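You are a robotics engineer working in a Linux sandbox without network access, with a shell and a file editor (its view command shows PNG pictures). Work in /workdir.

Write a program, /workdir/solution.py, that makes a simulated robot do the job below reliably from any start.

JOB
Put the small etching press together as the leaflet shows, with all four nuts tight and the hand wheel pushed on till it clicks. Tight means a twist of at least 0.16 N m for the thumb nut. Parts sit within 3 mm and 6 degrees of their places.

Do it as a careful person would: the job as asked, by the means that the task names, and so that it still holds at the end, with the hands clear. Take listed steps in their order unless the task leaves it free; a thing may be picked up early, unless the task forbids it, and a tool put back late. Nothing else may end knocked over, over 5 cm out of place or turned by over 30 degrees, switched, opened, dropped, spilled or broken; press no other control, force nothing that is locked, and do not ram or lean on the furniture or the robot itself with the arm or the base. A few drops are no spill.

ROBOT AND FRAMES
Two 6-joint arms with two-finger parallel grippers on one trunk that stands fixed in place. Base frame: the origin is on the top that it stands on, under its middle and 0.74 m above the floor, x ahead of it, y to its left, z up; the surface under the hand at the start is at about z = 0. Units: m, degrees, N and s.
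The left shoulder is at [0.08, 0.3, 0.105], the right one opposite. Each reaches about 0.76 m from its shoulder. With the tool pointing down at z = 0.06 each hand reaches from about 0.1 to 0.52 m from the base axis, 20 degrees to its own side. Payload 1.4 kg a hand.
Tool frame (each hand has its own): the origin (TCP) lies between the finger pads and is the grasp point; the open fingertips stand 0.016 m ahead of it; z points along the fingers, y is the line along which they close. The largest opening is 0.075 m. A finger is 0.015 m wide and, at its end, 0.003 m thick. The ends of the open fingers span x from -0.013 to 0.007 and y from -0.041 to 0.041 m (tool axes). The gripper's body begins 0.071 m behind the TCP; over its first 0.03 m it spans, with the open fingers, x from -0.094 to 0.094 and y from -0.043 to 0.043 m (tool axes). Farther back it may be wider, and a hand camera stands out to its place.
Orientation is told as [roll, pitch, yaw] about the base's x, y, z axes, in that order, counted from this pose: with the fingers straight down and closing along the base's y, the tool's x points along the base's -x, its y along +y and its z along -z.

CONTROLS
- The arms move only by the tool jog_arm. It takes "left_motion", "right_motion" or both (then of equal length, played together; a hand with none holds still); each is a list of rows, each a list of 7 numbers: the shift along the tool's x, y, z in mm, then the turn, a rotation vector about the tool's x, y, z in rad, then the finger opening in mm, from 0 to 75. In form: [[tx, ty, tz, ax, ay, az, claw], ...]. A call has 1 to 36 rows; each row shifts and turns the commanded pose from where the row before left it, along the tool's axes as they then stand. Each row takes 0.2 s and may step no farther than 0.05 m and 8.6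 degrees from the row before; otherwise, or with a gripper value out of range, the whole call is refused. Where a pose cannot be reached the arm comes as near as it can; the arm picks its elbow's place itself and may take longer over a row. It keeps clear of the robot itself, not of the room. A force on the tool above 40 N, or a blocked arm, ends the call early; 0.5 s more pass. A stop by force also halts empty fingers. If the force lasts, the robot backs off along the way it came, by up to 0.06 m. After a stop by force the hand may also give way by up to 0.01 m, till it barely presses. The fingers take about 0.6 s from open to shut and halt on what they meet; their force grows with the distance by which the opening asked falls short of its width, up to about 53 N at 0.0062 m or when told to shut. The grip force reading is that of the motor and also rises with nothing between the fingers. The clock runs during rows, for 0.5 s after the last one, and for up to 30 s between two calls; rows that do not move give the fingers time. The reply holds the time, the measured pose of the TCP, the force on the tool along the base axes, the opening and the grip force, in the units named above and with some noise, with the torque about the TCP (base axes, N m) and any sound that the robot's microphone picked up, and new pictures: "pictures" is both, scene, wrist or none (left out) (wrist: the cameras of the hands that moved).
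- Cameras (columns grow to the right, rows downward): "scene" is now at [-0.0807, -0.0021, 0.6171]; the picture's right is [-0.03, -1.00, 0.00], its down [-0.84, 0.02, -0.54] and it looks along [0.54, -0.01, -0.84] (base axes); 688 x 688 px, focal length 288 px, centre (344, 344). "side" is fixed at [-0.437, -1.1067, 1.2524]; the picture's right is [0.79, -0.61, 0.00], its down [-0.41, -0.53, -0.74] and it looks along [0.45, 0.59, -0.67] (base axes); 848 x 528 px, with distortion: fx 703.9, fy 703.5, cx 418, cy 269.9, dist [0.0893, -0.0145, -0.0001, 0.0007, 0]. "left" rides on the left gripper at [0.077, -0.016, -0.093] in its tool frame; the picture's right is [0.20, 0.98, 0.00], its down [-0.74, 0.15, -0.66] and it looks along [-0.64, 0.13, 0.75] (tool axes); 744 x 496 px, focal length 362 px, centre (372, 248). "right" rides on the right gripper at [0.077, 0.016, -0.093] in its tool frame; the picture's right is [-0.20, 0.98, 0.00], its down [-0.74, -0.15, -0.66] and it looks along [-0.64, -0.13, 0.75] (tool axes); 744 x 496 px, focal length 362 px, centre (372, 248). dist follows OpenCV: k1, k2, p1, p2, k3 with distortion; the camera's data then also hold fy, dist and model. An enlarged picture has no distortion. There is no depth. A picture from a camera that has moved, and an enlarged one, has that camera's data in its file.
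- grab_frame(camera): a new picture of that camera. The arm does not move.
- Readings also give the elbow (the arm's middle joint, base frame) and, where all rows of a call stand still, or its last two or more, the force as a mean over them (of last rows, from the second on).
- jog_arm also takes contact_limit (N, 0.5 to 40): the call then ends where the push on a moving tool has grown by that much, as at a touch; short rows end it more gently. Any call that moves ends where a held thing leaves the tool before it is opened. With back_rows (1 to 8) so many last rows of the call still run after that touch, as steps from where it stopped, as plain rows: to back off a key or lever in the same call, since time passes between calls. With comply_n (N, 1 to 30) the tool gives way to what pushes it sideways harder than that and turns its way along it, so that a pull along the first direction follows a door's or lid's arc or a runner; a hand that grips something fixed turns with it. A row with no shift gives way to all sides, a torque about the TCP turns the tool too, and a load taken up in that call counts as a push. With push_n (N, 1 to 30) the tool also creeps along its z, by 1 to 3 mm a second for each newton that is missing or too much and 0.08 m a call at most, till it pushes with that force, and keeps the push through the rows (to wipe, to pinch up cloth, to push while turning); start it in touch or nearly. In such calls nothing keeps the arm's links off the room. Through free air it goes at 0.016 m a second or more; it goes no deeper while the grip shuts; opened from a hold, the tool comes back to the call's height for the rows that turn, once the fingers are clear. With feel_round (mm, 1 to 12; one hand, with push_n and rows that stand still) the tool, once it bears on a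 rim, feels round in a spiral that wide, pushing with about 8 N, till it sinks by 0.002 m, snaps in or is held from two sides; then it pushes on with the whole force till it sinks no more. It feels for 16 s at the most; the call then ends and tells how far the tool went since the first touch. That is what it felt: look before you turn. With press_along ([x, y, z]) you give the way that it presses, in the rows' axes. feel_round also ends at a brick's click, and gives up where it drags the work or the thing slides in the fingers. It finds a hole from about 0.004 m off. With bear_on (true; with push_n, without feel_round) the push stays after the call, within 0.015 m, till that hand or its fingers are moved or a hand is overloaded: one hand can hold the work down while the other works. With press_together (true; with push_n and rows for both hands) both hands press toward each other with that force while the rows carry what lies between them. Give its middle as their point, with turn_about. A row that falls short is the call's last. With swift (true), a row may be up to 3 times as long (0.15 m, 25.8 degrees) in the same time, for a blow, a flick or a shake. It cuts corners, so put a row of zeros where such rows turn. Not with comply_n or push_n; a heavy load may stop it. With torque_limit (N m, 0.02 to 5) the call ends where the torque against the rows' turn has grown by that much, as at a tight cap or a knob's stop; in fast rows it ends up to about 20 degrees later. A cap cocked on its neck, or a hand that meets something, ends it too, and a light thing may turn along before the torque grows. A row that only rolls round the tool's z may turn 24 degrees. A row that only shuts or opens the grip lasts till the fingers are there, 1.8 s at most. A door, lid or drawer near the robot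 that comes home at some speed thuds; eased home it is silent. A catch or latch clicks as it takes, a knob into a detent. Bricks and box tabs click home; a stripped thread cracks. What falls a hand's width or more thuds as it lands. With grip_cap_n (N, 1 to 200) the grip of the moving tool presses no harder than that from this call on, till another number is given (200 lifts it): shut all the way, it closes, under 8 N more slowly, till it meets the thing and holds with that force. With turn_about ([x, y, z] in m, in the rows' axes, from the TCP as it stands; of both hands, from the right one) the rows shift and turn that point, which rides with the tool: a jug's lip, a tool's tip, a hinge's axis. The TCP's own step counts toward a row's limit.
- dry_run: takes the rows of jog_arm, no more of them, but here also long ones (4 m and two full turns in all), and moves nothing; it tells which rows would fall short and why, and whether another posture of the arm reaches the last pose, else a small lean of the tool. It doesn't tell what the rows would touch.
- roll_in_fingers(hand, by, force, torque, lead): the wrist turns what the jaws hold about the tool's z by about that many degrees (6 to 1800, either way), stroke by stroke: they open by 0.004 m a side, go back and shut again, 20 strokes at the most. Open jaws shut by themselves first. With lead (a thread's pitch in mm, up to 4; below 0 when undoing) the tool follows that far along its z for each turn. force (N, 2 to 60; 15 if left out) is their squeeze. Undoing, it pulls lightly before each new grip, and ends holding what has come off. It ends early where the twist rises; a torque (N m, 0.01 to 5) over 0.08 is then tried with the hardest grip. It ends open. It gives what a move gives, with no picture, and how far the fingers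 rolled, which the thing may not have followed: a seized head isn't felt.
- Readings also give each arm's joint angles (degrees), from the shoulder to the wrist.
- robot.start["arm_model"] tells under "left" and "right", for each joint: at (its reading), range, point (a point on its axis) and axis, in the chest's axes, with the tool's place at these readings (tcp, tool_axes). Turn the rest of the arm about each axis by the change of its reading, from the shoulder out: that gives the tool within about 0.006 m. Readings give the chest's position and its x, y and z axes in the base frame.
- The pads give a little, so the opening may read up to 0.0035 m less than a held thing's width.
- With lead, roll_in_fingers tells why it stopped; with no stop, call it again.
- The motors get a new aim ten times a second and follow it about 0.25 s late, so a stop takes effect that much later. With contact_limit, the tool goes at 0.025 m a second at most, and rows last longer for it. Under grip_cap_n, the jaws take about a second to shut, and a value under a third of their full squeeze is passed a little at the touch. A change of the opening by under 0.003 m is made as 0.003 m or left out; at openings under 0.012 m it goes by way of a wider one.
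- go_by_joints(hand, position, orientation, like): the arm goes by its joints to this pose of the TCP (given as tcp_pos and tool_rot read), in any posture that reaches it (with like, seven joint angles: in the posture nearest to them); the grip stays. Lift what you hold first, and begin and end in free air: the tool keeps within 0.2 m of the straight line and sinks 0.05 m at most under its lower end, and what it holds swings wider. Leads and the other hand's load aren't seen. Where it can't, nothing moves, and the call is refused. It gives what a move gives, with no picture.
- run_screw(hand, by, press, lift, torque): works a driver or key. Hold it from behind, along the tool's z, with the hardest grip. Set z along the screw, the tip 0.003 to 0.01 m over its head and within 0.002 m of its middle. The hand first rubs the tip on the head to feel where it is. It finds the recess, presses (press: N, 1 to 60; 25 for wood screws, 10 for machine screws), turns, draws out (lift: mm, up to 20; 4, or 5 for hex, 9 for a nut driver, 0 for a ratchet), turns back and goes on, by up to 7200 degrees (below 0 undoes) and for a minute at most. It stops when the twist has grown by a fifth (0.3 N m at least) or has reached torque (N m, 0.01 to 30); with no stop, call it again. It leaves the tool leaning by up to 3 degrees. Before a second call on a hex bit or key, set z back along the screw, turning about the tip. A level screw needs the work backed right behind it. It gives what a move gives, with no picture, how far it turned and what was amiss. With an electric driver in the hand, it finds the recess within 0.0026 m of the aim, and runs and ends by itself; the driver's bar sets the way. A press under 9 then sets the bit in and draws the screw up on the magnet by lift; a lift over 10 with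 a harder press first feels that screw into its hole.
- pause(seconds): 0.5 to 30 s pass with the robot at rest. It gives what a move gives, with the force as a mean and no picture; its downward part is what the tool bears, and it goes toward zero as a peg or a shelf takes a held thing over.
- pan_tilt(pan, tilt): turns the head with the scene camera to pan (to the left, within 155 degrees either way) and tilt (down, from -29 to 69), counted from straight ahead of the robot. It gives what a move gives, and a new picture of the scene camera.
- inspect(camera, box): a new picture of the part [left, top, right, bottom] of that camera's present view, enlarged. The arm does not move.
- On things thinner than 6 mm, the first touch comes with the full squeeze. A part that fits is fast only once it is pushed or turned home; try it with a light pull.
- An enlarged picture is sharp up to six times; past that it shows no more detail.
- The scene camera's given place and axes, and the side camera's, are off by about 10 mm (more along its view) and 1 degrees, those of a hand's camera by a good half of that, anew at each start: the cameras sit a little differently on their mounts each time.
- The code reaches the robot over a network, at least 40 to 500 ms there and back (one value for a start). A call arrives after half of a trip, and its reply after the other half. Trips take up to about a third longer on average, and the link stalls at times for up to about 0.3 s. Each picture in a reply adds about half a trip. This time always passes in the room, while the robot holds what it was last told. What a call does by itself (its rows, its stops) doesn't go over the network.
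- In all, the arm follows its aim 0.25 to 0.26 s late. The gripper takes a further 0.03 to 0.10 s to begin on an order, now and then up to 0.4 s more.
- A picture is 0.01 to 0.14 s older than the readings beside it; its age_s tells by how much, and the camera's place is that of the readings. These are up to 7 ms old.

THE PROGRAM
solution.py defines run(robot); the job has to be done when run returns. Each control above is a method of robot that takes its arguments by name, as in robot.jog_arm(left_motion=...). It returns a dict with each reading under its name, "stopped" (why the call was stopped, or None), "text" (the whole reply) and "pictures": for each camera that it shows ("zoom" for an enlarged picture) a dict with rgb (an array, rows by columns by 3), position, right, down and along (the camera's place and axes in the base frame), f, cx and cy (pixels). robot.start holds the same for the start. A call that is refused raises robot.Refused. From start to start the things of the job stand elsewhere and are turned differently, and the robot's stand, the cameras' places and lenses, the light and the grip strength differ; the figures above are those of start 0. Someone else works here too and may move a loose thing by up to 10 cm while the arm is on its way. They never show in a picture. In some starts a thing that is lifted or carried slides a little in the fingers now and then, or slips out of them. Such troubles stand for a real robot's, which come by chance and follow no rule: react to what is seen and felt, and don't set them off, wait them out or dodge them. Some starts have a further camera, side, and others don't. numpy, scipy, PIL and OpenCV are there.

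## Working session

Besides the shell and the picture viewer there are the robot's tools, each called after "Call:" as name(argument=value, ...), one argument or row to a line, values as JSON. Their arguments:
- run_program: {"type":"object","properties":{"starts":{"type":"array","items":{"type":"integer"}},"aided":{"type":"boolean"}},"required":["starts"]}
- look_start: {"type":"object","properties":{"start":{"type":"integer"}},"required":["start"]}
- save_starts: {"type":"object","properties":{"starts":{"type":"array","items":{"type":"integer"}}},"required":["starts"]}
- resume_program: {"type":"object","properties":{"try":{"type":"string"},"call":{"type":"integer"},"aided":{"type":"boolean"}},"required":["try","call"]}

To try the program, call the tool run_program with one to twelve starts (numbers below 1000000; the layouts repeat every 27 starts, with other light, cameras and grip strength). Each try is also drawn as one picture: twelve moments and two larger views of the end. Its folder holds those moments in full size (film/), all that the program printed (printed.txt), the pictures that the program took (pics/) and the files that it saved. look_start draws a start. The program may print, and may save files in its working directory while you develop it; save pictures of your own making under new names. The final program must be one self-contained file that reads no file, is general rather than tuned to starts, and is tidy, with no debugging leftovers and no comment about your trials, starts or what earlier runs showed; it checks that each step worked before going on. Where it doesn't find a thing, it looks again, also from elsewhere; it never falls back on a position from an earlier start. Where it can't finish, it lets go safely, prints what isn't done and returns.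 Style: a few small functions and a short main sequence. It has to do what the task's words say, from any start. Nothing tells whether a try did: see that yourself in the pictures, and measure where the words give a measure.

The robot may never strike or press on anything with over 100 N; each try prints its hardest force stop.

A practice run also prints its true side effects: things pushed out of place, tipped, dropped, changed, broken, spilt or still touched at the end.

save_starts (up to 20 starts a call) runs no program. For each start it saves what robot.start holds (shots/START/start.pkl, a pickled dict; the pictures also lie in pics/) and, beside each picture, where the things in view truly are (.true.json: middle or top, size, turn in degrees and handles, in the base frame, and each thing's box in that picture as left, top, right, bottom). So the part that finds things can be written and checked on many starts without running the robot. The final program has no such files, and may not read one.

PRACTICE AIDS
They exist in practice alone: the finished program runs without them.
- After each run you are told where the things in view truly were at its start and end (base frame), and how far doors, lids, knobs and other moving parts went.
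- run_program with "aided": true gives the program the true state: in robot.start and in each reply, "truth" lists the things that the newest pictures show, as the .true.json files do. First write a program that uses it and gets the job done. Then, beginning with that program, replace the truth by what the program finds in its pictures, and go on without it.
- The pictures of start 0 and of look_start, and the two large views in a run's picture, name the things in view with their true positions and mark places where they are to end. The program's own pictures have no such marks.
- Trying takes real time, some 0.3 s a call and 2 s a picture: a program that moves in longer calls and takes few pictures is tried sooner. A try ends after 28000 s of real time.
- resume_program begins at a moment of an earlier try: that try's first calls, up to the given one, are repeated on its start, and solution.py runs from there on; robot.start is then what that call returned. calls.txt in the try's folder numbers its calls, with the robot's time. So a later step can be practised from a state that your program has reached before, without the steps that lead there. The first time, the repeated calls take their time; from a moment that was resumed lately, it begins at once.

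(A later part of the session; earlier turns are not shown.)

```bash
cd /workdir/dev; cat p_3arm.py p_4find.py
```

```text
# ---------------------------------------------------------------- arms

HIGH = .14  # the tool clears the frame at this height
JOINTS = [0, 1, 3, 4, 5, 6]
FRICTION = np.array([.69, 1.32, 1.13, 1.18, 1.33, .9]) * DEG  # how far the command leads a moving joint
PLAY = np.array([.21, .06, .05, .06, .19, .09]) * DEG  # how far its reading leads it
RUN_UP = np.array([.9, .8, 1, -1, 1.7, 1.2]) * DEG  # a shorter move sticks and jumps
STIFFNESS = np.array([75, 80, 80, 10, 10, 6])  # N m per radian
LIKELY_ERRORS = (.01, .01, .01, .04, .04, .05, .008, .008, .004)  # of the joints' zeros and the shoulder's place


def ease(count):
    return .5 - .5 * np.cos(np.linspace(0, np.pi, count + 1)[1:])


class Arm:
    """One arm. Joint angles count as the motors do; poses are the true ones, as far as they are known."""

    def __init__(self, robot, side):
        self.robot, self.side = robot, side
        model, chest = robot.start['arm_model'][side], np.array(robot.start['chest position'])
        self.home = np.radians(model['at'])[JOINTS]
        self.low, self.high = (np.radians(model['range'])[JOINTS] + (2.5 * DEG, -2.5 * DEG)).T
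        self.points, self.axes = np.array(model['point'])[JOINTS] + chest, np.array(model['axis'])[JOINTS]
        self.tool = pose(Rotation.from_matrix(np.transpose(model['tool_axes'])).as_matrix(), model['tcp'] + chest)
        self.errors, self.sightings, self.frame, self.held = np.zeros(9), [], None, np.eye(4)
        self.command, self.bias, self.claw, self.adrift = self.home, np.zeros(6), 75, False
        self.read(robot.start)
        self.command = self.aim = self.q
        self.mount = inv(self.chain(self.q)[0]) @ camera_pose(robot.start['pictures'][side])

    def chain(self, q):
        """The tool's pose by the motors, and its Jacobian."""
        at, axes, points = np.eye(4), [], []
        for turn, axis, point in zip(rot(self.axes * (q - self.home)[:, None]), self.axes, self.points):
            axes.append(at[:3, :3] @ axis)
            points.append(apply(at, point))
            at = at @ pose(turn, point - turn @ point)
        at = at @ self.tool
        return at, np.vstack([np.cross(axes, at[:3, 3] - points).T, np.transpose(axes)])

    def solve(self, goal, q, low=-np.inf, high=np.inf):
        """Joint angles for a pose; at a joint's end the tool leans rather than miss the place."""
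        weight = np.array([1, 1, 1, .03, .03, .03])
        for _ in range(40):
            at, jacobian = self.chain(q)
            miss, jacobian, free = weight * gap(at, goal), jacobian * weight[:, None], np.ones(6, bool)
            for _ in range(2):
                used = jacobian * free
                step = np.linalg.solve(used.T @ used + 1e-7 * np.eye(6), used.T @ miss)
                free &= ~((q >= high) & (step > 0) | (q <= low) & (step < 0))
            q = np.clip(q + step * .3 / max(.3, np.abs(step).max()), low, high)
            if np.abs(step).max() < 1e-5:
                break
        return q

    def place(self, q, errors=None):
        errors = self.errors if errors is None else errors
        return shift(*errors[6:]) @ self.chain(q + errors[:6])[0]

    def joints(self, goal, near=None):
        offset = self.errors[:6]
        near = self.posture(goal) if near is None else near
        return self.solve(shift(*-self.errors[6:]) @ goal, near + offset, self.low + offset, self.high + offset) - offset

    def distance(self, at):
        return norm(at[:2, 3] - self.points[0, :2])

    def reaches(self, goal):
        return norm(gap(self.place(self.joints(goal)), goal) / (.002, .002, .002, .04, .04, .04)) < 1

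    def strain(self, goal):
        """How awkward a pose is: a rolled wrist counts a little, joints at their ends count a lot."""
        q = self.joints(goal)
        ends = np.maximum(6 * DEG - np.minimum(q - self.low, self.high - q), 0).sum()
        return .1 * q[5] ** 2 + 5 * ends + 30 * norm(gap(self.place(q), goal) * (10, 10, 10, 1, 1, 1))

    def posture(self, goal):
        """Rough joint angles for a pose, with the elbow up."""
        out = goal[:3, 3] - .1 * goal[:3, 2] - self.points[0]
        bearing, heading = np.arctan2(out[1], out[0]), np.arctan2(-goal[0, 1], goal[1, 1])
        roll = wrap((heading - bearing) / DEG) * DEG
        return np.array([bearing * np.sign(self.axes[0, 2]), .2, 1.6, 1.2, np.pi / 2, -roll * np.sign(self.axes[0, 2])])

    @property
    def pose(self):
        return self.place(self.q)

    def read(self, reply):
        turn = Rotation.from_euler('xyz', reply[self.side + '_tool_rot'], degrees=True).as_matrix()
        at = pose(turn, reply[self.side + '_tcp_pos']) @ spin('y', 180)
        q = self.solve(at, np.radians(reply[self.side + '_joint angles'])[JOINTS])
        self.q = q - PLAY * np.clip((self.command - q - self.bias) / (FRICTION - PLAY), -1, 1)
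        self.width, self.reply = reply[self.side + '_width'] / MM, reply

    def learn(self, frame):
        """Fit the joints' offsets so that the frame, seen from many postures, stands upright and in one place."""
        in_tool = inv(self.pose) @ frame
        self.sightings = [s for s in self.sightings if np.abs(s[0] - self.q).max() > 4 * DEG][-11:] + [(self.q, in_tool)]

        def misses(errors):
            seen = np.array([gap(upright(frame), self.place(q, errors) @ at) for q, at in self.sightings])
            seen -= seen.mean(0) * (1, 1, 0, 0, 0, 1)
            return np.r_[np.ravel(seen / (MM, MM, MM, .005, .005, .012)), errors / LIKELY_ERRORS]
        self.errors = least_squares(misses, self.errors, loss='soft_l1', x_scale=.01, max_nfev=8).x
        return self.pose @ in_tool

    def rows(self, commands):
        """Rows for jog_arm that pass through these commanded joint angles, and the angles of each row."""
        steps = [self.command]
        for command in commands:
            change = gap(self.chain(steps[-1])[0], self.chain(command)[0])
            count = int(max(norm(change[:3]) / .04, norm(change[3:]) / .135)) + 1
            steps += list(np.linspace(steps[-1], command, count + 1)[1:])
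        return self.moves(steps), steps[1:]

    def moves(self, steps):
        poses = [self.chain(q)[0] for q in steps]
        moves = [untwist(inv(a) @ b) / (MM, MM, MM, 1, 1, 1) for a, b in zip(poses, poses[1:])]
        return [[*move.tolist(), float(self.claw)] for move in moves]

    def clears(self, goals):
        """Whether the arm can go through these poses without meeting the robot itself."""
        angles = [self.joints(goal) for goal in goals]
        rows = self.moves([*np.linspace(self.command, angles[0], 13), *angles[1:]])
        return 'fall short' not in self.robot.dry_run(**{self.side + '_motion': rows})['text']

    def send(self, commands, **options):
        rows, steps = self.rows(commands)
        for k in range(0, len(rows), 36):
            reply = self.robot.jog_arm(**{self.side + '_motion': rows[k:k + 36]}, **options)
            self.command = steps[k:k + 36][-1]
            self.read(reply)
            if reply['stopped'] or 'out of reach' in reply['text']:
                self.lose_track()
                raise Trouble(f"the {self.side} arm was stopped ({reply['stopped'] or 'out of reach'})")

    def lose_track(self):
        self.command, self.bias, self.adrift = self.q, np.zeros(6), True

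    def reset(self):
        """In free air: make sure of the command, which the robot changes by itself at a stop or a release."""
        if np.abs(self.bias).max() > 2.2 * DEG:
            self.lose_track()
        if self.adrift:
            at, self.adrift = self.chain(self.command)[0] @ spin('y', 180), False
            with contextlib.suppress(self.robot.Refused):
                self.read(self.robot.go_by_joints(
                    hand=self.side, position=at[:3, 3].tolist(), like=self.reply[self.side + '_joint angles'],
                    orientation=Rotation.from_matrix(at[:3, :3]).as_euler('xyz', degrees=True).tolist()))

    def follow(self, path, free=True, **options):
        """Move through these joint angles, each joint led by its friction and its load."""
        start, commands = self.q, []
        lead, way, anchor = np.clip(self.command - start - self.bias, -.6 * FRICTION, .6 * FRICTION), np.zeros(6), start
        idle = np.abs(np.array(path) - start).max(0) < .2 * DEG
        for q in path:
            moves = (np.abs(q - anchor) > .03 * DEG) & ~idle
            way, anchor = np.where(moves, np.sign(q - anchor), way), np.where(moves, q, anchor)
            lead = np.where(moves, way * FRICTION, lead)
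            commands.append(np.clip(anchor + self.bias + lead, self.low - 2 * DEG, self.high + 2 * DEG))
        self.send(commands, **options)
        went = free & (np.abs(np.array(path) - path[-1]).max(0) > .7 * DEG)
        self.bias = self.bias + went * np.clip(.6 * (self.command - self.q - lead - self.bias), -.7 * DEG, .7 * DEG)
        self.aim = np.where(idle, self.aim, self.command - lead - self.bias)

    def line(self, goal, step=.01, free=True):
        start, path = self.pose, [self.q]
        change = gap(start, goal)
        for share in ease(int(max(norm(change[:3]) / step, norm(change[3:]) / step / 7)) + 3):
            path.append(self.joints(between(start, goal, share), path[-1]))
        self.follow(path[1:], free)

    def miss(self, goal):
        """Where the held thing is, seen from its goal."""
        return untwist(inv(goal) @ self.pose @ self.held)

    def run_up(self, q, run):
        """Come to these angles from one side, so that the friction is the same each time."""
        count = int(np.abs(q - run - self.q).max() / .03) + 3
        self.follow([self.q + (q - run - self.q) * share for share in ease(count)] + list(np.linspace(q - run, q, 7)[1:]))

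    def approach(self, goal):
        q = self.joints(goal @ inv(self.held), self.q)
        run = np.linalg.solve(self.chain(q)[1], np.r_[goal[:3, 2] * -.006, 0, 0, 0])
        self.run_up(q, np.where(np.abs(run) > .5 * DEG, np.sign(run) * np.maximum(np.abs(run), np.abs(RUN_UP)), RUN_UP))
        if norm(gap(self.pose, self.place(q))[:3]) > .014:
            raise Trouble(f'the {self.side} hand is held up')

    def nudge(self, goal):
        """Make good the held thing's sideways miss with the wrist alone."""
        at, jacobian = self.chain(self.q + self.errors[:6])
        speeds = jacobian[:3] + np.cross(jacobian[3:].T, at[:3, :3] @ self.held[:3, 3]).T
        slopes = np.vstack([goal[:3, :2].T @ speeds, goal[:3, 2] @ jacobian[3:]])
        change = np.r_[0, 0, 0, np.linalg.solve(slopes[:, 3:], -self.miss(goal)[[0, 1, 5]])]
        moves = np.abs(change) > np.array([1, 1, 1, .08, .08, .4]) * DEG
        self.run_up(np.where(moves, self.aim + .6 * change, self.q), RUN_UP * moves)

    def steer(self, look, within, tries=14):
        """Bring the held thing to the goal that look() finds in each new picture, that closely across its z."""
        for _ in range(tries):
            goal = look()
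            miss = self.miss(goal)
            note('STEER', fmt(miss))
            if max(norm(miss[:2]), abs(miss[2]), norm(miss[3:5]) * .07) > max(2.5 * MM, within):
                self.approach(goal)
            elif norm(miss[[0, 1, 5]] * (1, 1, .025)) > within:
                self.nudge(goal)
            else:
                return goal
        return look()

    def dip(self, depth):
        """Go down by the shoulder alone, which is straight down at the height of the studs."""
        change = np.eye(6)[1] * -depth / self.chain(self.q)[1][2, 1]
        self.follow(np.linspace(self.q, self.q + change, 7)[1:], False)

    def slide(self, goal, height, step=.002, free=False):
        """Take the held thing straight to a height over its goal."""
        self.line(goal @ shift(z=height) @ inv(self.held), step, free)

    def lower(self, goal):
        """Take the held thing toward its goal until it bears on something; gives the height that is left."""
        while True:
            height = self.miss(goal)[2]
            step = np.clip(height + .004, .004, .01)
            self.slide(goal, height - step)
            left = self.miss(goal)[2]
            note('LOWER', fmt(self.miss(goal)))
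            if height - left < .3 * step or left < -.002:
                return left

    def swing(self, goal):
        change = self.joints(goal) - self.q
        count = int(np.abs(change / (.07, .07, .07, .1, .1, .12)).max()) + 4
        self.follow([self.q + change * share for share in ease(count)])

    def travel(self, goal, height):
        """Go up to a height, over, and down to the goal."""
        def raised(at):
            return shift(z=max(0, height - at[2, 3])) @ at
        if self.pose[2, 3] < height - .01:
            self.line(raised(self.pose), .02)
        self.reset()
        self.swing(raised(goal))
        if goal[2, 3] < height - MM:
            self.line(goal, .02)

    def drag(self, goals):
        """Take a load along: the command leads by more and more, until the joints keep up."""
        last = self.q
        for goal in goals + goals[-1:] * 8:
            if norm(gap(self.pose, goals[-1]) / (.007, .007, 1, 1, 1, .04)) < 1:
                return
            lead, last = self.command - last + .7 * (last - self.q), self.joints(goal, self.q)
            self.send([np.clip(last + np.clip(lead, -.25, .25), self.low, self.high)])

    def park(self, outward=85):
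        bearing = outward if self.side == 'left' else -outward
        self.travel(flat(*self.points[0, :2], 0, bearing) @ pinch(.26, 0, .135, 0), HIGH)

    def relax(self):
        """Take the push out of the command."""
        self.bias = np.zeros(6)
        for _ in range(2):
            self.send(np.linspace(self.command, self.q, 3)[1:])

    def grip(self, opening, force=200):
        self.claw, self.adrift = opening, self.adrift or self.claw == 0
        with contextlib.suppress(Trouble):
            self.send([self.command], grip_cap_n=force)

    def view(self, blockers=()):
        picture = self.robot.grab_frame(camera=self.side)['pictures'][self.side]
        return View(picture, self.pose @ self.mount, [(finger_shape(round(self.width)), self.pose), *blockers])

    def find_fingers(self):
        """Measure where the camera sits on the hand."""
        view = self.view()
        view.blockers = []
        seen, score = match(view, finger_shape(round(self.width, 1)), self.pose, freedom(self.pose, view.pose, 5, .5), 800)
        if score > .8:
            self.mount = inv(seen) @ view.pose
        return score > .8


# ---------------------------------------------------------------- finding things

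# Against the table's: log of red to green, of blue to green and of brightness; then how far each strays.
COLOURS = {
    'table': (0, 0, -.15, .08, .06, .25), 'shade': (.2, -.1, -1.8, .2, .16, .5), 'brown': (.3, -.09, -.85, .13, .09, .4),
    'blue': (-.49, .41, -1.25, .22, .15, .6), 'grey': (-.06, .12, -1.1, .1, .08, .7),
    'green': (-.24, 0, -1, .1, .1, .45), 'white': (-.07, .13, .3, .08, .07, .2),
    'brass': (.15, -.6, -.5, .15, .25, .8), 'red': (.78, .06, -.55, .3, .12, .6),
}
LOOKS = {  # the sets of colours that it may show, the height at which it lies, and the height of its middle
    'frame': (['blue', 'blue green white'], 0, .02), 'tray': (['brown shade green white brass red'], 0, .01),
    'bed plate': (['green'], .013, .016), 'felt': (['white'], .013, .015), 'hand wheel': (['red'], .003, .025),
    'bearing bar': (['brass'], .016, .022), 'lower roller': (['grey', 'grey white table'], .019, .019),
    'thumb nut': (['grey', 'grey shade'], .002, .011),
}
TABLE = np.dstack(np.meshgrid(np.arange(.62, 0, -MM), np.arange(.64, -.68, -MM), 0, indexing='ij'))


def leaning(at):
    """The ways in which a round part may lean on a tray's rim."""
    return [at @ spin('z', turn) @ shift(z=.003) @ spin('x', 26) @ spin('z', -turn) for turn in range(0, 360, 60)]


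class Overhead(View):
    """Pictures taken from one place, redrawn as one that looks straight down, and sorted by colour."""

    def __init__(self, views):
        eye, rgb = views[0].pose[:3, 3], np.zeros(TABLE.shape, np.uint8)
        for view in views:
            cv2.remap(view.rgb, np.float32(view.pixels(TABLE)), None, cv2.INTER_LINEAR, rgb, cv2.BORDER_TRANSPARENT)
        cy, cx, _ = (TABLE[0, 0] - eye) / MM + .5
        super().__init__(dict(rgb=rgb, f=eye[2] / MM, cx=cx, cy=cy), flat(*eye, -90) @ spin('x', 180))
        red, green, blue = np.log(self.smooth[::2, ::2] + 3).transpose(2, 0, 1)
        tint, self.open = np.dstack([red - green, blue - green, (red + green + blue) / 3]), rgb[::2, ::2].max(2)
        shown = tint[self.open > 0]
        tint -= np.median(shown[shown[:, 2] > np.quantile(shown[:, 2], .6)], 0)
        costs = [(((tint - c[:3]) / c[3:]) ** 2 / 2 + np.log(c[3:])).sum(2) for c in COLOURS.values()]
        self.colours = np.array(list(COLOURS))[np.argmin(costs, 0)]

    def cells(self, points):
        return tuple(np.clip(np.int32(self.pixels(points) / 2 + .5)[..., ::-1], 0, np.subtract(self.open.shape, 1)).T)

    def cover(self, points):
        """Look for nothing more where these points appear."""
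        cv2.fillConvexPoly(self.open, cv2.convexHull(np.int32(self.pixels(points) / 2 + .5)), 0)

    def sunk(self, seen, height):
        """A pose set upright and moved along the line of sight to a height."""
        eye = self.pose[:3, 3]
        return flat(*eye + (seen[:3, 3] - eye) * (eye[2] - height) / (eye[2] - seen[2, 3]), yaw_of(seen))

    def blobs(self, name, count):
        """Poses at which a thing's footprint covers its colour and its surroundings do not, and how well."""
        (colours, height, middle), corners, merits = LOOKS[name], SHAPES[name].corners, []
        size, eye = int(norm(corners[:, :2], axis=1).max() / .002) + 6, self.pose[:3, 3]
        patches = [np.float32(np.isin(self.colours, some.split())) for some in colours]
        for yaw in range(0, 180, 10):
            inside = np.zeros((2 * size + 1,) * 2, np.float32)
            outline = size - apply(spin('z', yaw), corners)[:, 1::-1] / .002
            cv2.fillConvexPoly(inside, cv2.convexHull(np.int32(outline.round())), 1)
            ring = cv2.dilate(inside, np.ones((9, 9))) - inside
            kernel = inside / inside.sum() - ring / ring.sum()
            merits.append(np.max([cv2.filter2D(patch, -1, kernel) for patch in patches], 0))
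        places = eye + (TABLE[::2, ::2] - eye) * (1 - middle / eye[2])
        merit = np.max(merits, 0) * (self.open > 0) * (np.abs(places[..., :2] - (.3, 0)) < (.24, .62)).all(2)
        for _ in range(count):
            cell = np.unravel_index(merit.argmax(), merit.shape)
            if merit[cell] > .15:
                yield flat(*places[cell][:2], height, 10 * np.argmax([m[cell] for m in merits])), merit[cell]
            merit[norm(places - places[cell], axis=2) < size * .0015] = 0

    def fit(self, shape, guess, spread=1, lean=0):
        ways = np.vstack([freedom(guess, guess, (4 * spread, 4 * spread, 0), (lean, lean, 4 * spread)),
                          freedom(guess, shift(*self.pose[:3, 3]), (0, 0, 10), 0)])
        return match(self, shape, guess, ways, 200 * spread ** 2)

    def trays(self):
        fits = [self.fit(SHAPES['tray'], guess, 2) for guess, _ in self.blobs('tray', 3)]
        return [self.sunk(seen, 0) for seen, score in fits if score > .55]

    def clutter(self, tray):
        """The points in a tray at which something other than its floor shows."""
        points = apply(tray, MM * np.array(box(range(-110, 111, 4), range(-110, 111, 4), (10,))))
        return points[~np.isin(self.colours[self.cells(points)], ('brown', 'shade'))]

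    def find(self, name, count):
        """The likeliest poses of a kind of part, by colour and edges together."""
        shape, nut, fits, found = SHAPES[name], name == 'thumb nut', [], []
        for guess, merit in self.blobs(name, count and count + 4):
            seen, score = self.fit(shape, guess)
            if score < {'thumb nut': .8, 'hand wheel': .6}.get(name, 0):
                seen, score = best([(seen, score + .05)] + [self.fit(shape, at, 1, 5) for at in leaning(guess)])
            fits.append((seen, merit + score))
        for seen, merit in sorted(fits, key=lambda fit: -fit[1]):
            free = self.open[self.cells(apply(seen, shape.corners.mean(0)))]
            if free and merit > (1.4 if nut else 1.2) and len(found) < count:
                self.cover(apply(seen, shape.corners))
                found.append(self.sunk(seen, LOOKS[name][1]))
        return found

    def parts(self, names):
        """The poses of these parts by their names. The top roller is told by its brass collar."""
        kinds = [name.replace('top', 'lower') for name in names]
        found = {name: self.find(name, kinds.count(name)) for name in LOOKS if name not in ('frame', 'tray')}
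        collar = MM * np.array(box(range(-8, 9, 2), range(48, 58, 2), (5,)))
        rollers, found['lower roller'], found['top roller'] = found['lower roller'], [], []
        for at in rollers:
            ends = (at, at @ spin('z', 180))
            at, brass = best((end, (self.colours[self.cells(apply(end, collar))] == 'brass').sum()) for end in ends)
            found['top roller' if brass > 3 else 'lower roller'].append(at)
        return {name: places if len(places) <= names.count(name) else [] for name, places in found.items()}


def label_side(view, frame):
    """How much more of the yellow WHEEL SIDE label lies on the blue base toward the frame's +y than toward its -y."""
    points = MM * np.array(box(range(-20, 21, 2), (50.5, -50.5), (6.8,)))
    points = points[~SHAPES['frame'].hides(apply(inv(frame), view.pose[:3, 3]), points)]
    cells = np.int32(view.pixels(apply(frame, points)).round())
    shown = ((cells >= 0) & (cells < view.size)).all(1)
    red, _, blue = view.smooth[cells[shown, 1], cells[shown, 0]].T
    return np.sign(red - blue) @ np.sign(points[shown, 1])


def head_view(robot, arms):
    """The table in three enlarged pictures of the head's camera, without the shoulders."""
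    scene, tiles = View(robot.pan_tilt(pan=0, tilt=57)['pictures']['scene']), []
    for y in (.38, -.02, -.42):
        half = .4 * scene.f
        middle = np.clip(scene.pixels(np.array([.27, y, 0])), half, scene.size - half)
        tiles.append(robot.inspect(camera='scene', box=np.int32([*middle - half, *middle + half]).tolist()))
    table = Overhead([View(tile['pictures']['zoom']) for tile in tiles])
    for arm in arms:
        for piece in (drum([(45, 0), (45, 150)]), box((-35, 35), (-100, 100), (0,))):
            table.cover(MM * np.array(piece) + arm.points[0] * (1, 1, 0))
    return table
```

```bash
cd /workdir/dev; cat p_5job.py p_6part.py
```

```text
# ---------------------------------------------------------------- what is known of the table

class Job:
    """The frame with what is mounted on it, and the loose things."""

    def __init__(self, robot, parts):
        self.robot, self.todo = robot, list(parts)
        self.left, self.right = self.arms = Arm(robot, 'left'), Arm(robot, 'right')
        self.frame, self.built, self.trays, self.clutter, self.loose = None, SHAPES['frame'], [], [], {}
        self.drift = np.eye(4)  # from where the head sees things to where they are noted
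        self.noted = None  # the frame's pose among the noted things
        self.busy, self.brought, self.tried = None, None, []

    def other(self, arm):
        return self.right if arm is self.left else self.left

    def use(self, arm):
        """Get the other arm out of the way."""
        if self.busy not in (None, arm):
            self.busy.park()
        self.busy = arm
        return arm

    def frame_for(self, arm):
        return self.frame if arm.frame is None else arm.frame

    def offset(self, arm):
        """From where things are noted to where this arm finds them."""
        return shift(*gap(self.noted, self.frame_for(arm))[:2])

    def see_frame(self, arm, view, spread=1.):
        """The frame's pose in a picture of this arm, which also teaches the arm its errors."""
        guess = self.frame_for(arm)
        ways = np.vstack([freedom(guess, guess, (8, 8, 0), (0, 0, 3)), freedom(guess, view.pose, 3, 1.5)]) * spread
        seen, score = match(view, self.built, guess, ways, int(400 * spread ** 2) + 100)
        if score < .5:
            if spread > 3:
                raise Trouble('the frame is not where it was')
            self.frame_moved(guess)
            return self.see_frame(arm, view, 3.5)
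        arm.frame = arm.learn(seen)
        view.move(arm.pose @ arm.mount)
        self.frame = upright(arm.frame)
        return arm.frame

    def frame_moved(self, to):
        self.frame = upright(to)
        for arm in self.arms:
            arm.frame, arm.sightings = None, []

    def posts(self, for_frame=False):
        """What stands about, as rows of x, y, radius and height. The frame keeps off the trays, a hand off their rims."""
        tray = np.array(box(np.linspace(-.124, .124, 32), np.linspace(-.124, .124, 32), (0,)))
        tray = tray[for_frame | (np.abs(tray).max(1) > .12)]
        posts = [(*place[:2], .003, .02) for at in self.trays for place in apply(at, tray)]
        posts += [(.03, 0, .05, 1)] + [post for y in (1, -1) for post in ((.08, y * .3, .08, 1), (.06, y * .23, .04, .004))]
        for name, places in self.loose.items():
            posts += [(*at[:2, 3], .012 if name == 'thumb nut' else .028, at[2, 3] + .032) for at in places]
        for x, y, _ in [] if for_frame else box(np.linspace(-.08, .08, 9), (-.035, 0, .035), (0,)):
            posts.append((*apply(self.noted, (x, y, 0))[:2], .022, .11 if abs(x) < .03 else .055))
        return np.array(posts)


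def room(posts, points):
    """How far points are from the posts that stand as high as they."""
    apart = norm(points[:, None, :2] - posts[:, :2], axis=2) - posts[:, 2]
    return np.where(points[:, 2:] < posts[:, 3], apart, 1).min(1)


def find_frame(job, table):
    known = [] if job.frame is None else [inv(job.drift) @ job.frame]
    guesses = known + [guess @ spin('z', turn) for guess, _ in table.blobs('frame', 2) for turn in (0, -25, 25)]
    seen, score = best(table.fit(job.built, guess, 2) for guess in guesses)
    if score < .5:
        raise Trouble('the frame is not to be seen')
    table.cover(apply(seen, job.built.corners))
    ends = (seen, seen @ spin('z', 180))
    seen = table.sunk(max(ends, key=lambda at: label_side(table, at) + 10 * guesses[0][:3, 0] @ at[:3, 0] * len(known)), 0)
    if known and norm(gap(known[0], seen) / (.045, .045, 1, 1, 1, .15)) < 1:
        job.drift = shift(*gap(seen, job.frame)[:3])
    else:
        job.frame_moved(job.drift @ seen)
    job.noted = job.frame


def survey(job, outward=85):
    """Park the arms and find the frame, the trays and the parts that are still loose."""
    for arm in job.arms:
        arm.park(outward)
    table, job.busy = head_view(job.robot, job.arms), None
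    find_frame(job, table)
    job.trays = [job.drift @ at for at in table.trays()] or job.trays
    job.clutter = [point for at in job.trays for point in apply(job.drift, table.clutter(inv(job.drift) @ at))]
    found = table.parts([part.name for part in job.todo])
    job.loose = {name: [job.drift @ at for at in places] for name, places in found.items()}
    note('SURVEY', fmt(untwist(job.frame)), fmt(untwist(job.drift)), len(job.trays), {k: [(a[:2, 3] * 1e3).round().tolist() for a in v] for k, v in job.loose.items() if v})


def seek(job, name):
    """A loose part's pose. Looks for it with the arms here and there, then through the hands' cameras."""
    for outward in (85, 110, 20):
        if not job.loose[name]:
            survey(job, outward)
    for arm, outward in itertools.product(job.arms, (60, 30, 0, -30, -60)):
        if not job.loose[name]:
            job.use(arm).park(outward)
            table = Overhead([arm.view()])
            table.cover(apply(job.frame_for(arm), job.built.corners))
            job.loose[name] = [inv(job.offset(arm)) @ at for at in table.parts([part.name for part in job.todo])[name]]
    if not job.loose[name]:
        raise Trouble(f'no {name} is to be seen')
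    return job.loose[name].pop(0)


# ---------------------------------------------------------------- the frame

def frame_station(job):
    """The free spot nearest to the one where both arms reach down onto the frame, wheel side to the left."""
    rim, posts = np.array(box(np.linspace(-.1, .1, 9), (-.055, 0, .055), (0,))), job.posts(True)
    grid = box(np.arange(.21, .245, .01), np.arange(-.15, .15, .005), (0,))
    spots = [shift(x + max(y / 2, -y - .065, 0), y) for x, y, _ in grid]
    return max(spots, key=lambda at: 20 * min(room(posts, apply(at, rim)).min(), .015) - norm(at[:2, 3] - (.21, -.03)))


def frame_route(job, station):
    """Poses of the frame on its way: to a spot with room, round, and on to the station."""
    spots = np.array(box(np.arange(.2, .3, .01), np.arange(-.2, .21, .005), (0,)))
    spot = spots[np.argmax(5 * np.minimum(room(job.posts(True), spots), .13) - norm(spots - station[:3, 3], axis=1)), :2]
    yaw, route = yaw_of(job.frame), [job.frame]
    for stop in ([flat(*spot, 0, yaw), shift(*spot)] if abs(yaw) > 20 else []) + [station]:
        start = route[-1]
        change = gap(start, stop)
        count = int(max(norm(change[:3]) / .015, norm(change[3:]) / .13)) + 1
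        route += [between(start, stop, (k + 1) / count) for k in range(count)]
    return route


def best_hold(job, route):
    """The arm and the grip on an end wall that take the frame farthest along its route."""
    def progress(hold):
        arm, grip = hold
        tools = [at @ grip for at in route]
        away = [arm.distance(tool) for tool in tools]
        good = [arm.reaches(tool) and .15 < tool[0, 3] < .43 and far > .19 and abs(arm.joints(tool)[5]) < 1.85
                for tool, far in zip(tools, away)]
        count = (good + [False]).index(False)
        return count, -max(away[:count + 1])
    holds = [(arm, pinch(x, 0, .017, heading)) for arm in job.arms for x in (.0796, -.0796) for heading in (90, -90)]
    hold = max(holds, key=progress)
    return *hold, route[:progress(hold)[0]]


def drag_frame(job, route):
    arm, grip, route = best_hold(job, route)
    if len(route) < 2:
        raise Trouble('no arm reaches the frame')
    job.use(arm).grip(45)
    arm.travel(shift(z=.105) @ job.frame @ grip, HIGH)
    view = arm.view()
    frame = job.see_frame(arm, view, 3)
    note('LABEL', label_side(view, frame))
    if label_side(view, frame) < -8:
        return job.frame_moved(frame @ spin('z', 180))
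    arm.line(shift(z=.04) @ frame @ grip)
    frame = job.see_frame(arm, arm.view())
    arm.line(frame @ grip)
    arm.grip(0)
    held = inv(frame) @ arm.pose
    try:
        if not 7 < arm.width < 13:
            raise Trouble("the frame's end wall is not in the fingers")
        arm.drag([shift(z=MM) @ at @ held for at in route[1:]])
    finally:
        arm.relax()
        arm.grip(40)
        job.frame_moved(arm.pose @ inv(held))
        arm.line(shift(z=.105) @ job.frame @ grip, .02)
    job.see_frame(arm, arm.view(), 2)


def calibrate(job, arm):
    """Look at the frame from two postures."""
    job.use(arm).grip(75)
    for heading, lean in ((-80 if arm.side == 'left' else 80, 15), (0, 8)):
        arm.travel(job.frame @ spin('z', heading) @ pinch(.025, 0, .13, 0, lean), HIGH)
        job.see_frame(arm, arm.view(), 2)
        note('CAL', np.degrees(arm.errors[:6]).round(1), arm.errors[6:] * 1e3)


def place_frame(job):
    """Bring the frame to where both arms reach down onto it, and let them measure it there."""
    station = frame_station(job)
    for within in np.linspace(.018, .035, 7):
        miss = gap(job.frame, station)
        note('FRAME', fmt(miss), tr(robot_log, 'press frame'))
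        if norm(miss[:2]) < within and abs(miss[5]) < 7 * DEG:
            calibrate(job, job.right)
            calibrate(job, job.left)
            return survey(job)
        drag_frame(job, frame_route(job, station))
    raise Trouble('the frame could not be brought within reach')


# ---------------------------------------------------------------- taking and laying in

class Part(NamedTuple):
    name: str
    side: str
    seat: np.ndarray  # in the frame
    grips: list  # in the part: the one for mounting it, then makeshifts
    width: float  # mm, between the fingers
    clear: float  # over the seat: where it clears the frame,
    rim: float  # where it meets its guides,
    slack: float  # and where it may be let go
    turns: int = 2  # in how many turns about its z it looks the same
    force: float = 200
    aim: tuple = (0, 0, 0)  # mm off the seat in the frame, against the way it drifts as it goes in

    @property
    def shape(self):
        return SHAPES[self.name]

    @property
    def grip(self):
        return self.grips[0]

    @property
    def guided(self):
        return self.rim > .01


LOWER_ROLLER = Part('lower roller', 'left', shift(z=.0245), [pinch(0, .0095, -.004, -90, 13)], 28, .1, .066, .014)
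BED = Part('bed plate', 'left', shift(z=.0385), [pinch(.054, 0, -.002, 0, 8)], 56, .078, .004, .002, aim=(.5, .3, 0))
FELT = Part('felt', 'right', shift(z=.0445), [pinch(.047, 0, -.001, 0)], 52, .07, .001, .007, force=12, aim=(0, .3, 0))
TOP_ROLLER = Part('top roller', 'left', shift(z=.0625), [pinch(0, .002 * y, -.004, -90 * y, 10) for y in (1, -1)],
                  28, .064, .028, .004, turns=1)
BARS = [Part('bearing bar', 'right', shift(0, y, .0775), [pinch(0, 0, .002, 0, 8)], 16, .044, .022, .004, aim=(x, 0, 0))
        for y, x in ((.041, .7), (-.041, .2))]
NUTS = [Part('thumb nut', 'right', shift(x, y, .0875),
             [pinch(0, 0, .009, 0, lean) @ shift(z=.0045) for lean in (0, -15, 15, -30, 30)],
             22.6, .032, .0125, .0085, turns=24) for y in (.041, -.041) for x in (.026, -.026)]
WHEEL = Part('hand wheel', 'left', shift(0, .0535, .0625) @ spin('x', -90) @ spin('z', -90),
             [pinch(0, 0, .0225, 0, -35) @ shift(z=.008), pinch(0, 0, .017, 0)],
             56, .05, .0175, .005, turns=24, aim=(0, 0, 1.7))


def holds(arm, part):
    return arm.claw == 0 and abs(arm.width - part.width) < 4


def turned(part, at):
    return [at @ spin('z', 360 * k / part.turns) for k in range(part.turns)]


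def see_lying(job, arm, part, at, spread):
    """A part's pose in a new picture; round parts may lean on a tray's rim."""
    def fit(guess):
        ways = np.vstack([freedom(guess, guess, (6, 6, 1.5), turns), freedom(guess, view.pose, 2, .7)])
        return match(view, part.shape, guess, ways * spread, int(300 * spread ** 2) + 100)
    view, turns = arm.view([(job.built, job.frame_for(arm))]), (3, 3, 0) if part.turns > 2 else (.7, .7, 4)
    seen, score = fit(at)
    if part.turns > 2 and spread > 1 and (score < .5 or part.name == 'thumb nut'):
        seen, score = best([(seen, score + .03)] + [fit(guess) for guess in leaning(at)])
    if score < .5:
        raise Trouble(f'the {part.name} is not where it was')
    return seen


def see_held(arm, view, part):
    at = arm.pose @ arm.held
    seen, score = match(view, part.shape, at, freedom(at, arm.pose, (2, .4, 2), (.7, 4, .7)), 200)
    if score < .3:
        raise Trouble(f'the {part.name} is not seen in the fingers')
    arm.held = inv(arm.pose) @ seen
    view.blockers.append((part.shape, seen))


def slant(part, grip):
    """By how many degrees a grip differs from the one for mounting."""
    return norm(gap(part.grip, grip)[3:]) / DEG


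def well_held(arm, part):
    """Whether a part sits straight enough in the fingers, and not so deep that they would land before it."""
    return slant(part, inv(arm.held)) < 12 and gap(part.grip, inv(arm.held))[2] > -4 * MM


def grips(job, arm, part, at):
    """The turns of a part and grips on it with their merit, best first: room for the hand in an easy posture."""
    def rate(turn, grip):
        tool = at @ turn @ grip
        failed = sum(norm(gap(tool, other) / (.03, .03, .03, .5, .5, .5)) < 1 for other in job.tried)
        space = min(room(posts, apply(tool, hand)).min(), .008)
        return turn, grip, 100 * space - arm.strain(tool) - min(slant(part, grip) / 40, 1) - .5 * failed
    half, posts = part.width / 2 + 6, job.posts()
    hand = MM * np.array(box((-10, 6), (-half - 3, half + 3), (13,)) + box((-27, 7), (-half - 6, half + 6), (-13,)) +
                         box((-90, 0, 95), (-43, 0, 43), (-75,)))
    return sorted((rate(turn, grip) for turn in turned(part, np.eye(4)) for grip in part.grips), key=lambda it: -it[2])


def best_grip(job, arm, part, at):
    """The best turn and grip with which the arm stays clear of its own shoulder."""
    options = grips(job, arm, part, at)
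    inward = (arm.points[0] - at[:3, 3]) * (1, 1, 0)
    for margin, (turn, grip, _) in itertools.product((.012, .004), options[:60]):
        tool = shift(*inward / norm(inward) * margin) @ job.offset(arm) @ at @ turn @ grip
        if arm.clears([shift(z=.07) @ tool @ shift(x=.02), *(shift(z=z) @ tool for z in (.04, .02, -margin / 2))]):
            return turn, grip
    return options[0][:2]


def take(job, arm, part, at):
    """Pick a part up; leaves its pose in the tool with the arm."""
    def look():
        nonlocal seen
        seen = see_lying(job, arm, part, seen, 1)
        return seen @ shift(z=.018)
    job.use(arm).grip(min(part.width + 11, 75))
    turn, grip = best_grip(job, arm, part, at)
    job.tried.append(at @ turn @ grip)
    arm.travel(job.offset(arm) @ at @ turn @ shift(z=.07) @ grip @ shift(x=.02), HIGH)
    seen = see_lying(job, arm, part, job.offset(arm) @ at, 2.5)
    if seen[2, 2] < .98:
        turn, grip = best_grip(job, arm, part, inv(job.offset(arm)) @ seen)
    seen, arm.held = seen @ turn, inv(grip)
    arm.travel(seen @ shift(z=.025) @ grip, min(seen[2, 3] + .07, HIGH))
    arm.steer(look, 1.5 * MM, 5)
    for gain in (1, 1.5):
        if not -3 * MM < arm.miss(seen)[2] < MM:
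            arm.line(along(seen, -gain * arm.miss(seen)[2]) @ arm.pose, .003, False)
    note('GRASP', part.name, fmt(arm.miss(seen)))
    arm.held = shift(y=-(inv(arm.pose) @ seen)[1, 3]) @ inv(arm.pose) @ seen
    arm.grip(0, part.force)
    if not holds(arm, part):
        raise Trouble(f'the {part.name} is not in the fingers')
    job.tried.pop()
    arm.line(along(seen, .03) @ arm.pose)
    see_held(arm, arm.view(), part)
    note('HELD', fmt(gap(inv(grip), arm.held)))


def hover(job, arm, part):
    """Go over a part's seat; gives the seat, turned as it suits the arm."""
    frame = job.frame_for(arm)
    seat = min(turned(part, part.seat), key=lambda at: arm.strain(frame @ at @ shift(z=part.rim) @ inv(arm.held)))
    above = frame @ seat @ shift(z=part.clear) @ inv(arm.held)
    job.use(arm).travel(above, max(above[2, 3], .125))
    job.brought = part
    return seat


def lay_in(job, arm, part):
    """Aim the held part at its guides and feel it down them; where it lands on their rim, try again."""
    def look(height, aim=part.aim):
        view = arm.view()
        see_held(arm, view, part)
        return job.see_frame(arm, view) @ shift(*MM * np.array(aim)) @ seat @ shift(z=height)
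    seat, near = hover(job, arm, part), part.rim + .0045
    goal = arm.steer(lambda: look(part.clear), 3.5 * MM, 3) @ shift(z=-part.clear)
    for x, y in [(0, 0), (0, 0), (.6, 0), (-.6, 0), (0, .5), (0, -.5), (1.1, .3), (-1.1, -.3), (.6, -.5), (-.6, .5)]:
        arm.slide(goal, near + .006, .006, arm.miss(goal)[2] > near)
        goal = arm.steer(lambda: look(near) @ shift(x * MM, y * MM), .7 * MM) @ shift(z=-near)
        if part.seat[2, 3] > .07:
            arm.dip(arm.miss(goal)[2] - part.rim + .004)
        arm.lower(goal)
        miss = arm.miss(look(0, (0, 0, 0)))
        note('LOW', part.name, fmt(miss))
        if miss[2] < part.slack and norm(miss[:2]) < (6 if part.guided else 1.2) * MM:
            return
    raise Trouble(f'the {part.name} does not go in')


def let_go(arm, part, away):
    arm.relax()
    arm.grip(min(part.width + 12, 75))
    arm.line(away @ arm.pose, free=False)


def free_spot(job, part, users):
    """A pose in the open at which a part suits these users (an arm and the part with its grips), the last one most."""
    def space(at):
        beyond = max(arm.distance(at) for arm, _ in users) - .45
        return min(room(posts, apply(at, spine)).min() - half.min(), .025) - max(beyond, 0)

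    def merit(at):
        ease = sum(grips(job, arm, it._replace(turns=min(it.turns, 8)), at)[0][2] for arm, it in users)
        return ease - 3 * max(users[-1][0].distance(at), .25)
    posts = np.vstack([job.posts(), *((x, y, .002, z) for x, y, z in job.clutter)])
    posts[posts[:, 3] > .05, 2] += .015
    half = np.abs(part.shape.corners[:, :2]).max(0)
    spine = np.outer(np.linspace(-1, 1, 5), [*half - half.min(), 0])
    grid = box(np.arange(.14, .36, .01), np.arange(-.22, .22, .01), range(0, 360 // min(part.turns, 8), 45))
    spots = np.array([flat(x, y, 0, yaw) for x, y, yaw in grid])
    spaces = np.array([space(at) for at in spots])
    return max(np.random.default_rng(0).permutation(spots[spaces > spaces.max() - .003])[:120], key=merit)


def put_down(job, arm, part, takers=()):
    """Set a held part down in the open, where the takers can get at it; gives its pose."""
    held = part._replace(grips=[inv(arm.held)])
    spot = free_spot(job, part, [(arm, held), *takers])
    goal = job.offset(arm) @ shift(z=-part.shape.corners[:, 2].min()) @ spot @ grips(job, arm, held, spot)[0][0]
    note('PUT', fmt(untwist(goal)))
    job.use(arm).travel(shift(z=.02) @ goal @ inv(arm.held), HIGH)
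    arm.lower(goal)
    at = inv(job.offset(arm)) @ upright(arm.pose @ arm.held, goal[2, 3])
    let_go(arm, part, shift(z=.05))
    return at


def see_seat(job, arm, part, spread=1):
    """Where the part lies in the frame, and how well it is seen there."""
    view = arm.view()
    frame = job.see_frame(arm, view)
    view.blockers.append((job.built, frame))
    seat = frame @ part.seat
    seen, score = match(view, part.shape, seat, freedom(seat, seat, (2, 2, 3), (1, 1, 2)) * spread, 400 * spread ** 2)
    return inv(frame) @ seen, score


def seated(part, at, height=.0035):
    miss = untwist(inv(part.seat) @ at)
    return norm(miss[:2]) < (2.5 if part.guided else 1.8) * MM and abs(miss[2]) < height and norm(miss[3:]) < 4 * DEG
```

```bash
cd /workdir/dev; cat p_7nut.py p_8wheel.py p_9main.py; cat sub.py build.py final.py full.py
```

```text
# ---------------------------------------------------------------- the thumb nuts

SNUG = .38  # N m as read, of which about .1 is the wrist's friction


def stroke_poses(arm, part, height):
    """Tool poses round a nut at this height over its seat: clockwise as far as the wrist rolls, and bearing down."""
    stud = upright(arm.frame, arm.frame[2, 3]) @ part.seat
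    out = stud[:2, 3] - arm.points[0, :2]
    middle = np.arctan2(out[1], out[0]) / DEG - yaw_of(stud)
    helix = np.linspace((108, max(height, 0)), (-108, max(height - .004, 0)), 30)
    return [stud @ pinch(0, 0, .0065 + z, middle + turn) for turn, z in helix]


def twist_on(arm):
    """Turn on in small steps; tells whether the twist stays at a tight nut's."""
    twists = [0]
    while len(twists) < (16 if max(twists) > .2 else 7) and abs(arm.q[5]) < 113 * DEG and min(twists[-2:]) < SNUG:
        arm.send([arm.solve(arm.chain(arm.command)[0] @ spin('z', 2), arm.command)])
        twists.append(arm.reply[arm.side + '_moment'][2])
    note('TWIST', twists, round(arm.width, 1), round(arm.q[5] / DEG, 1))
    arm.relax()
    return min(twists[-2:]) >= SNUG


def stroke(arm, part, height):
    """Take a new grip on a nut and turn it; tells whether it came tight."""
    poses = stroke_poses(arm, part, height)
    back = [arm.joints(pose(at[:3, :3], poses[0][:3, 3])) for at in poses]
    arm.follow(back[np.argmin([abs(q[5] - arm.q[5]) for q in back])::-1])
    arm.approach(poses[0])
    arm.grip(0)
    try:
        with contextlib.suppress(Trouble):
            arm.follow([arm.joints(at) for at in poses[1:]], False, torque_limit=.18 if height < .0025 else .35)
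        return holds(arm, part) and bool(arm.reply['stopped']) and twist_on(arm)
    finally:
        arm.grip(36)


def tighten(job, arm, part):
    """Turn a nut down its stud, stroke by stroke, till it bears on the bar and is tight."""
    arm.relax()
    arm.grip(36)
    arm.held, tight = np.eye(4), False
    for _ in range(22):
        arm.reset()
        at, score = see_seat(job, arm, part)
        miss = gap(part.seat, at)
        note('NUT', fmt(miss), round(score, 2), tight)
        if score < .5 or norm(miss[:2]) > 3 * MM:
            raise Trouble('the thumb nut is not on its stud')
        if tight and miss[2] < 2 * MM:
            return
        tight = stroke(arm, part, miss[2])
    raise Trouble('a thumb nut does not get tight')


# ---------------------------------------------------------------- the hand wheel

def back_up(job):
    """Set the right hand's fingertips against the far cheek."""
    def look():
        return job.see_frame(arm, arm.view()) @ shift(y=-.008) @ touch
    arm, touch = job.right, pinch(0, -.0505, .056, 90, 55)
    arm.grip(36)
    arm.held = np.eye(4)
    arm.travel(job.frame_for(arm) @ shift(y=-.03) @ touch, HIGH)
    arm.steer(look, 3 * MM, 3)
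    arm.line(arm.frame @ shift(y=.002) @ touch, .003, False)


def press_together(job, rest, forces):
    """Both hands push along the shaft with these forces, each joint led as far as its softness asks."""
    rows = {}
    for arm, q, sign in zip(job.arms, rest, (-1, 1)):
        give = arm.chain(q + arm.errors[:6])[1][:3].T @ job.frame[:3, 1] * sign / STIFFNESS
        rows[arm.side + '_motion'], steps = arm.rows([q + give * force for force in forces])
        arm.command = steps[-1]
    reply = job.robot.jog_arm(**rows)
    for arm in job.arms:
        arm.read(reply)
    return reply


def push_home(job):
    """Push the wheel harder and harder against the other hand, till it clicks."""
    back_up(job)
    rest = [arm.q for arm in job.arms]
    for force in range(3, 46, 3):
        reply = press_together(job, rest, np.linspace(force - 3, force, 5)[1:])
        clicked = any(sound in reply.get('heard', '') for sound in ('snap', 'click'))
        stopped = reply['stopped'] or 'out of reach' in reply['text']
        note('PUSH', force, reply['left_ft_force'], reply['right_ft_force'], reply.get('heard'))
        if clicked or stopped:
            break
    if stopped:
        for arm in job.arms:
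            arm.lose_track()
    else:
        press_together(job, rest, np.linspace(force, 0, force // 2 + 2)[1:])
    if clicked:
        job.left.relax()
        job.left.grip(WHEEL.width + 12)
    job.right.line(shift(*job.frame[:3, 1] * -.03) @ job.right.pose, free=False)
    job.right.park()
    if not clicked:
        raise Trouble('the hand wheel does not click')


# ---------------------------------------------------------------- the job

def share_out(job):
    """Where the frame had to stand off to one side, the arm on that side lays in every part but the wheel."""
    def give(part):
        turn_round = part is TOP_ROLLER and side != part.side
        return part._replace(side=side, grips=part.grips[::-1] if turn_round else part.grips)
    if not -.075 < job.frame[1, 3] < .03:
        side = 'left' if job.frame[1, 3] > 0 else 'right'
        job.todo = [part if part is WHEEL else give(part) for part in job.todo]


def left_in_frame(job, arm, part):
    """The pose of a part that was brought to the frame and is not seen anywhere else."""
    if job.brought is part and len(job.loose[part.name]) < sum(other.name == part.name for other in job.todo):
        arm.held = inv(part.grip)
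        hover(job, arm, part)
        at, score = see_seat(job, arm, part, 3)
        note('LEFT IN', fmt(gap(part.seat, at)), round(score, 2))
        return at if score > .65 else None


def at_hand(job, arm, at):
    """Whether a place is nearer to this arm than to the other, or else within easy reach and clear of the pole."""
    return arm.distance(at) < max(job.other(arm).distance(at), .43 * (at[0, 3] > .15))


def fetch(job, arm, part):
    """Take a part up, unless it turns out to sit in its place already; the other arm brings what is too far."""
    other = job.other(arm)
    if not holds(other, part):
        at = left_in_frame(job, arm, part)
        if at is None:
            if job.busy and not all(at_hand(job, arm, at) for at in job.loose[part.name][:1]):
                survey(job)
            at = seek(job, part.name)
        elif seated(part, at, part.slack if part.name == 'thumb nut' else .003):
            return False
        else:
            at = inv(job.offset(arm)) @ arm.frame @ at
        if not at_hand(job, arm, at):
            take(job, other, part._replace(grips=part.grips[1:]) if part is WHEEL else part, at)
    if holds(other, part):
        at = put_down(job, other, part, [(arm, part)])
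    take(job, arm, part, at)
    return True


def mount(job):
    """Bring the next part to its seat, make it fast, and see that it sits right."""
    part = job.todo[0]
    arm = getattr(job, part.side)
    if holds(arm, part) or fetch(job, arm, part):
        if not well_held(arm, part):
            proper = part._replace(grips=[part.grip])
            take(job, arm, proper, put_down(job, arm, part, [(arm, proper)]))
        lay_in(job, arm, part)
        if part is WHEEL:
            push_home(job)
    if part.name == 'thumb nut':
        tighten(job, arm, part)
    let_go(arm, part, along(job.frame @ part.seat, min(part.clear, .06)))
    at, score = see_seat(job, arm, part)
    note('SEAT', part.name, fmt(gap(part.seat, at)), round(score, 2), tr(robot_log, part.name), tr(robot_log, 'press frame'))
    if score < .5 or not seated(part, at):
        raise Trouble(f'the {part.name} does not sit right')
    job.built = job.built.plus(part.shape, at)
    job.todo.pop(0)


def withdraw(job):
    """After trouble: take the hands back and up, with the part if it is still held."""
    for arm in job.arms:
        arm.adrift = True
        with contextlib.suppress(Trouble):
            arm.relax()
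            if job.todo and holds(arm, job.todo[0]):
                arm.line(along(arm.pose @ arm.held, .025) @ arm.pose, free=False)
            elif arm.claw == 0:
                arm.grip(min(arm.width + 12, 75))
            arm.line(shift(z=max(HIGH - arm.pose[2, 3], 0)) @ arm.pose, free=False)


def persist(step, job):
    """Do a step; after trouble, look at everything anew and try again."""
    for attempt in range(6):
        try:
            if attempt:
                withdraw(job)
                survey(job)
            return step(job)
        except (Trouble, job.robot.Refused) as trouble:
            print(f'{trouble}; looking again')
            note('TROUBLE', trouble)
            last = trouble
    raise Trouble(last)


def wake(job):
    """Let each hand's camera measure its own place, then look at the table."""
    for arm in job.arms:
        for outward in (15, 0, 35):
            arm.park(outward)
            if arm.find_fingers():
                break
    survey(job)


def clear_hands(job):
    """Set down what is still held, and park both arms."""
    withdraw(job)
    for arm in job.arms:
        if job.todo and holds(arm, job.todo[0]):
            put_down(job, arm, job.todo[0])
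        arm.park()


def run(robot):
    job = Job(robot, [LOWER_ROLLER, BED, FELT, TOP_ROLLER, *BARS, *NUTS, WHEEL])
    try:
        persist(wake, job)
        persist(place_frame, job)
        share_out(job)
        while job.todo:
            persist(mount, job)
        print('The press is put together.')
    except Trouble as trouble:
        print(f"Stopped: {trouble}. Not done: {', '.join(part.name for part in job.todo)}.")
    with contextlib.suppress(Trouble):
        persist(clear_hands, job)
def sub(f,a,b):
    s=open(f).read(); assert s.count(a)==1,(f,a,s.count(a))
    open(f,'w').write(s.replace(a,b))
import glob
open('/workdir/dev/press.py','w').write(''.join(open(f).read() for f in sorted(glob.glob('/workdir/dev/p_*.py'))))
"""writes the clean program"""
import glob,re,sys
s=''.join(open(f).read() for f in sorted(glob.glob('/workdir/dev/p_*.py')))
s=''.join(l for l in s.splitlines(True) if not re.match(r'\s*note\(',l))
open(sys.argv[1],'w').write(s); compile(s,'x','exec')
print(len(s.splitlines()),'lines; longest',max(map(len,s.splitlines())),[w for w in('note','fmt(','robot_log') if w in s])
import sys; sys.path.insert(0,'/workdir/dev')
from rig import *
def run(robot):
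    robot=hook(robot); snapshots()
    P.run(robot); report(P.last_job)
```

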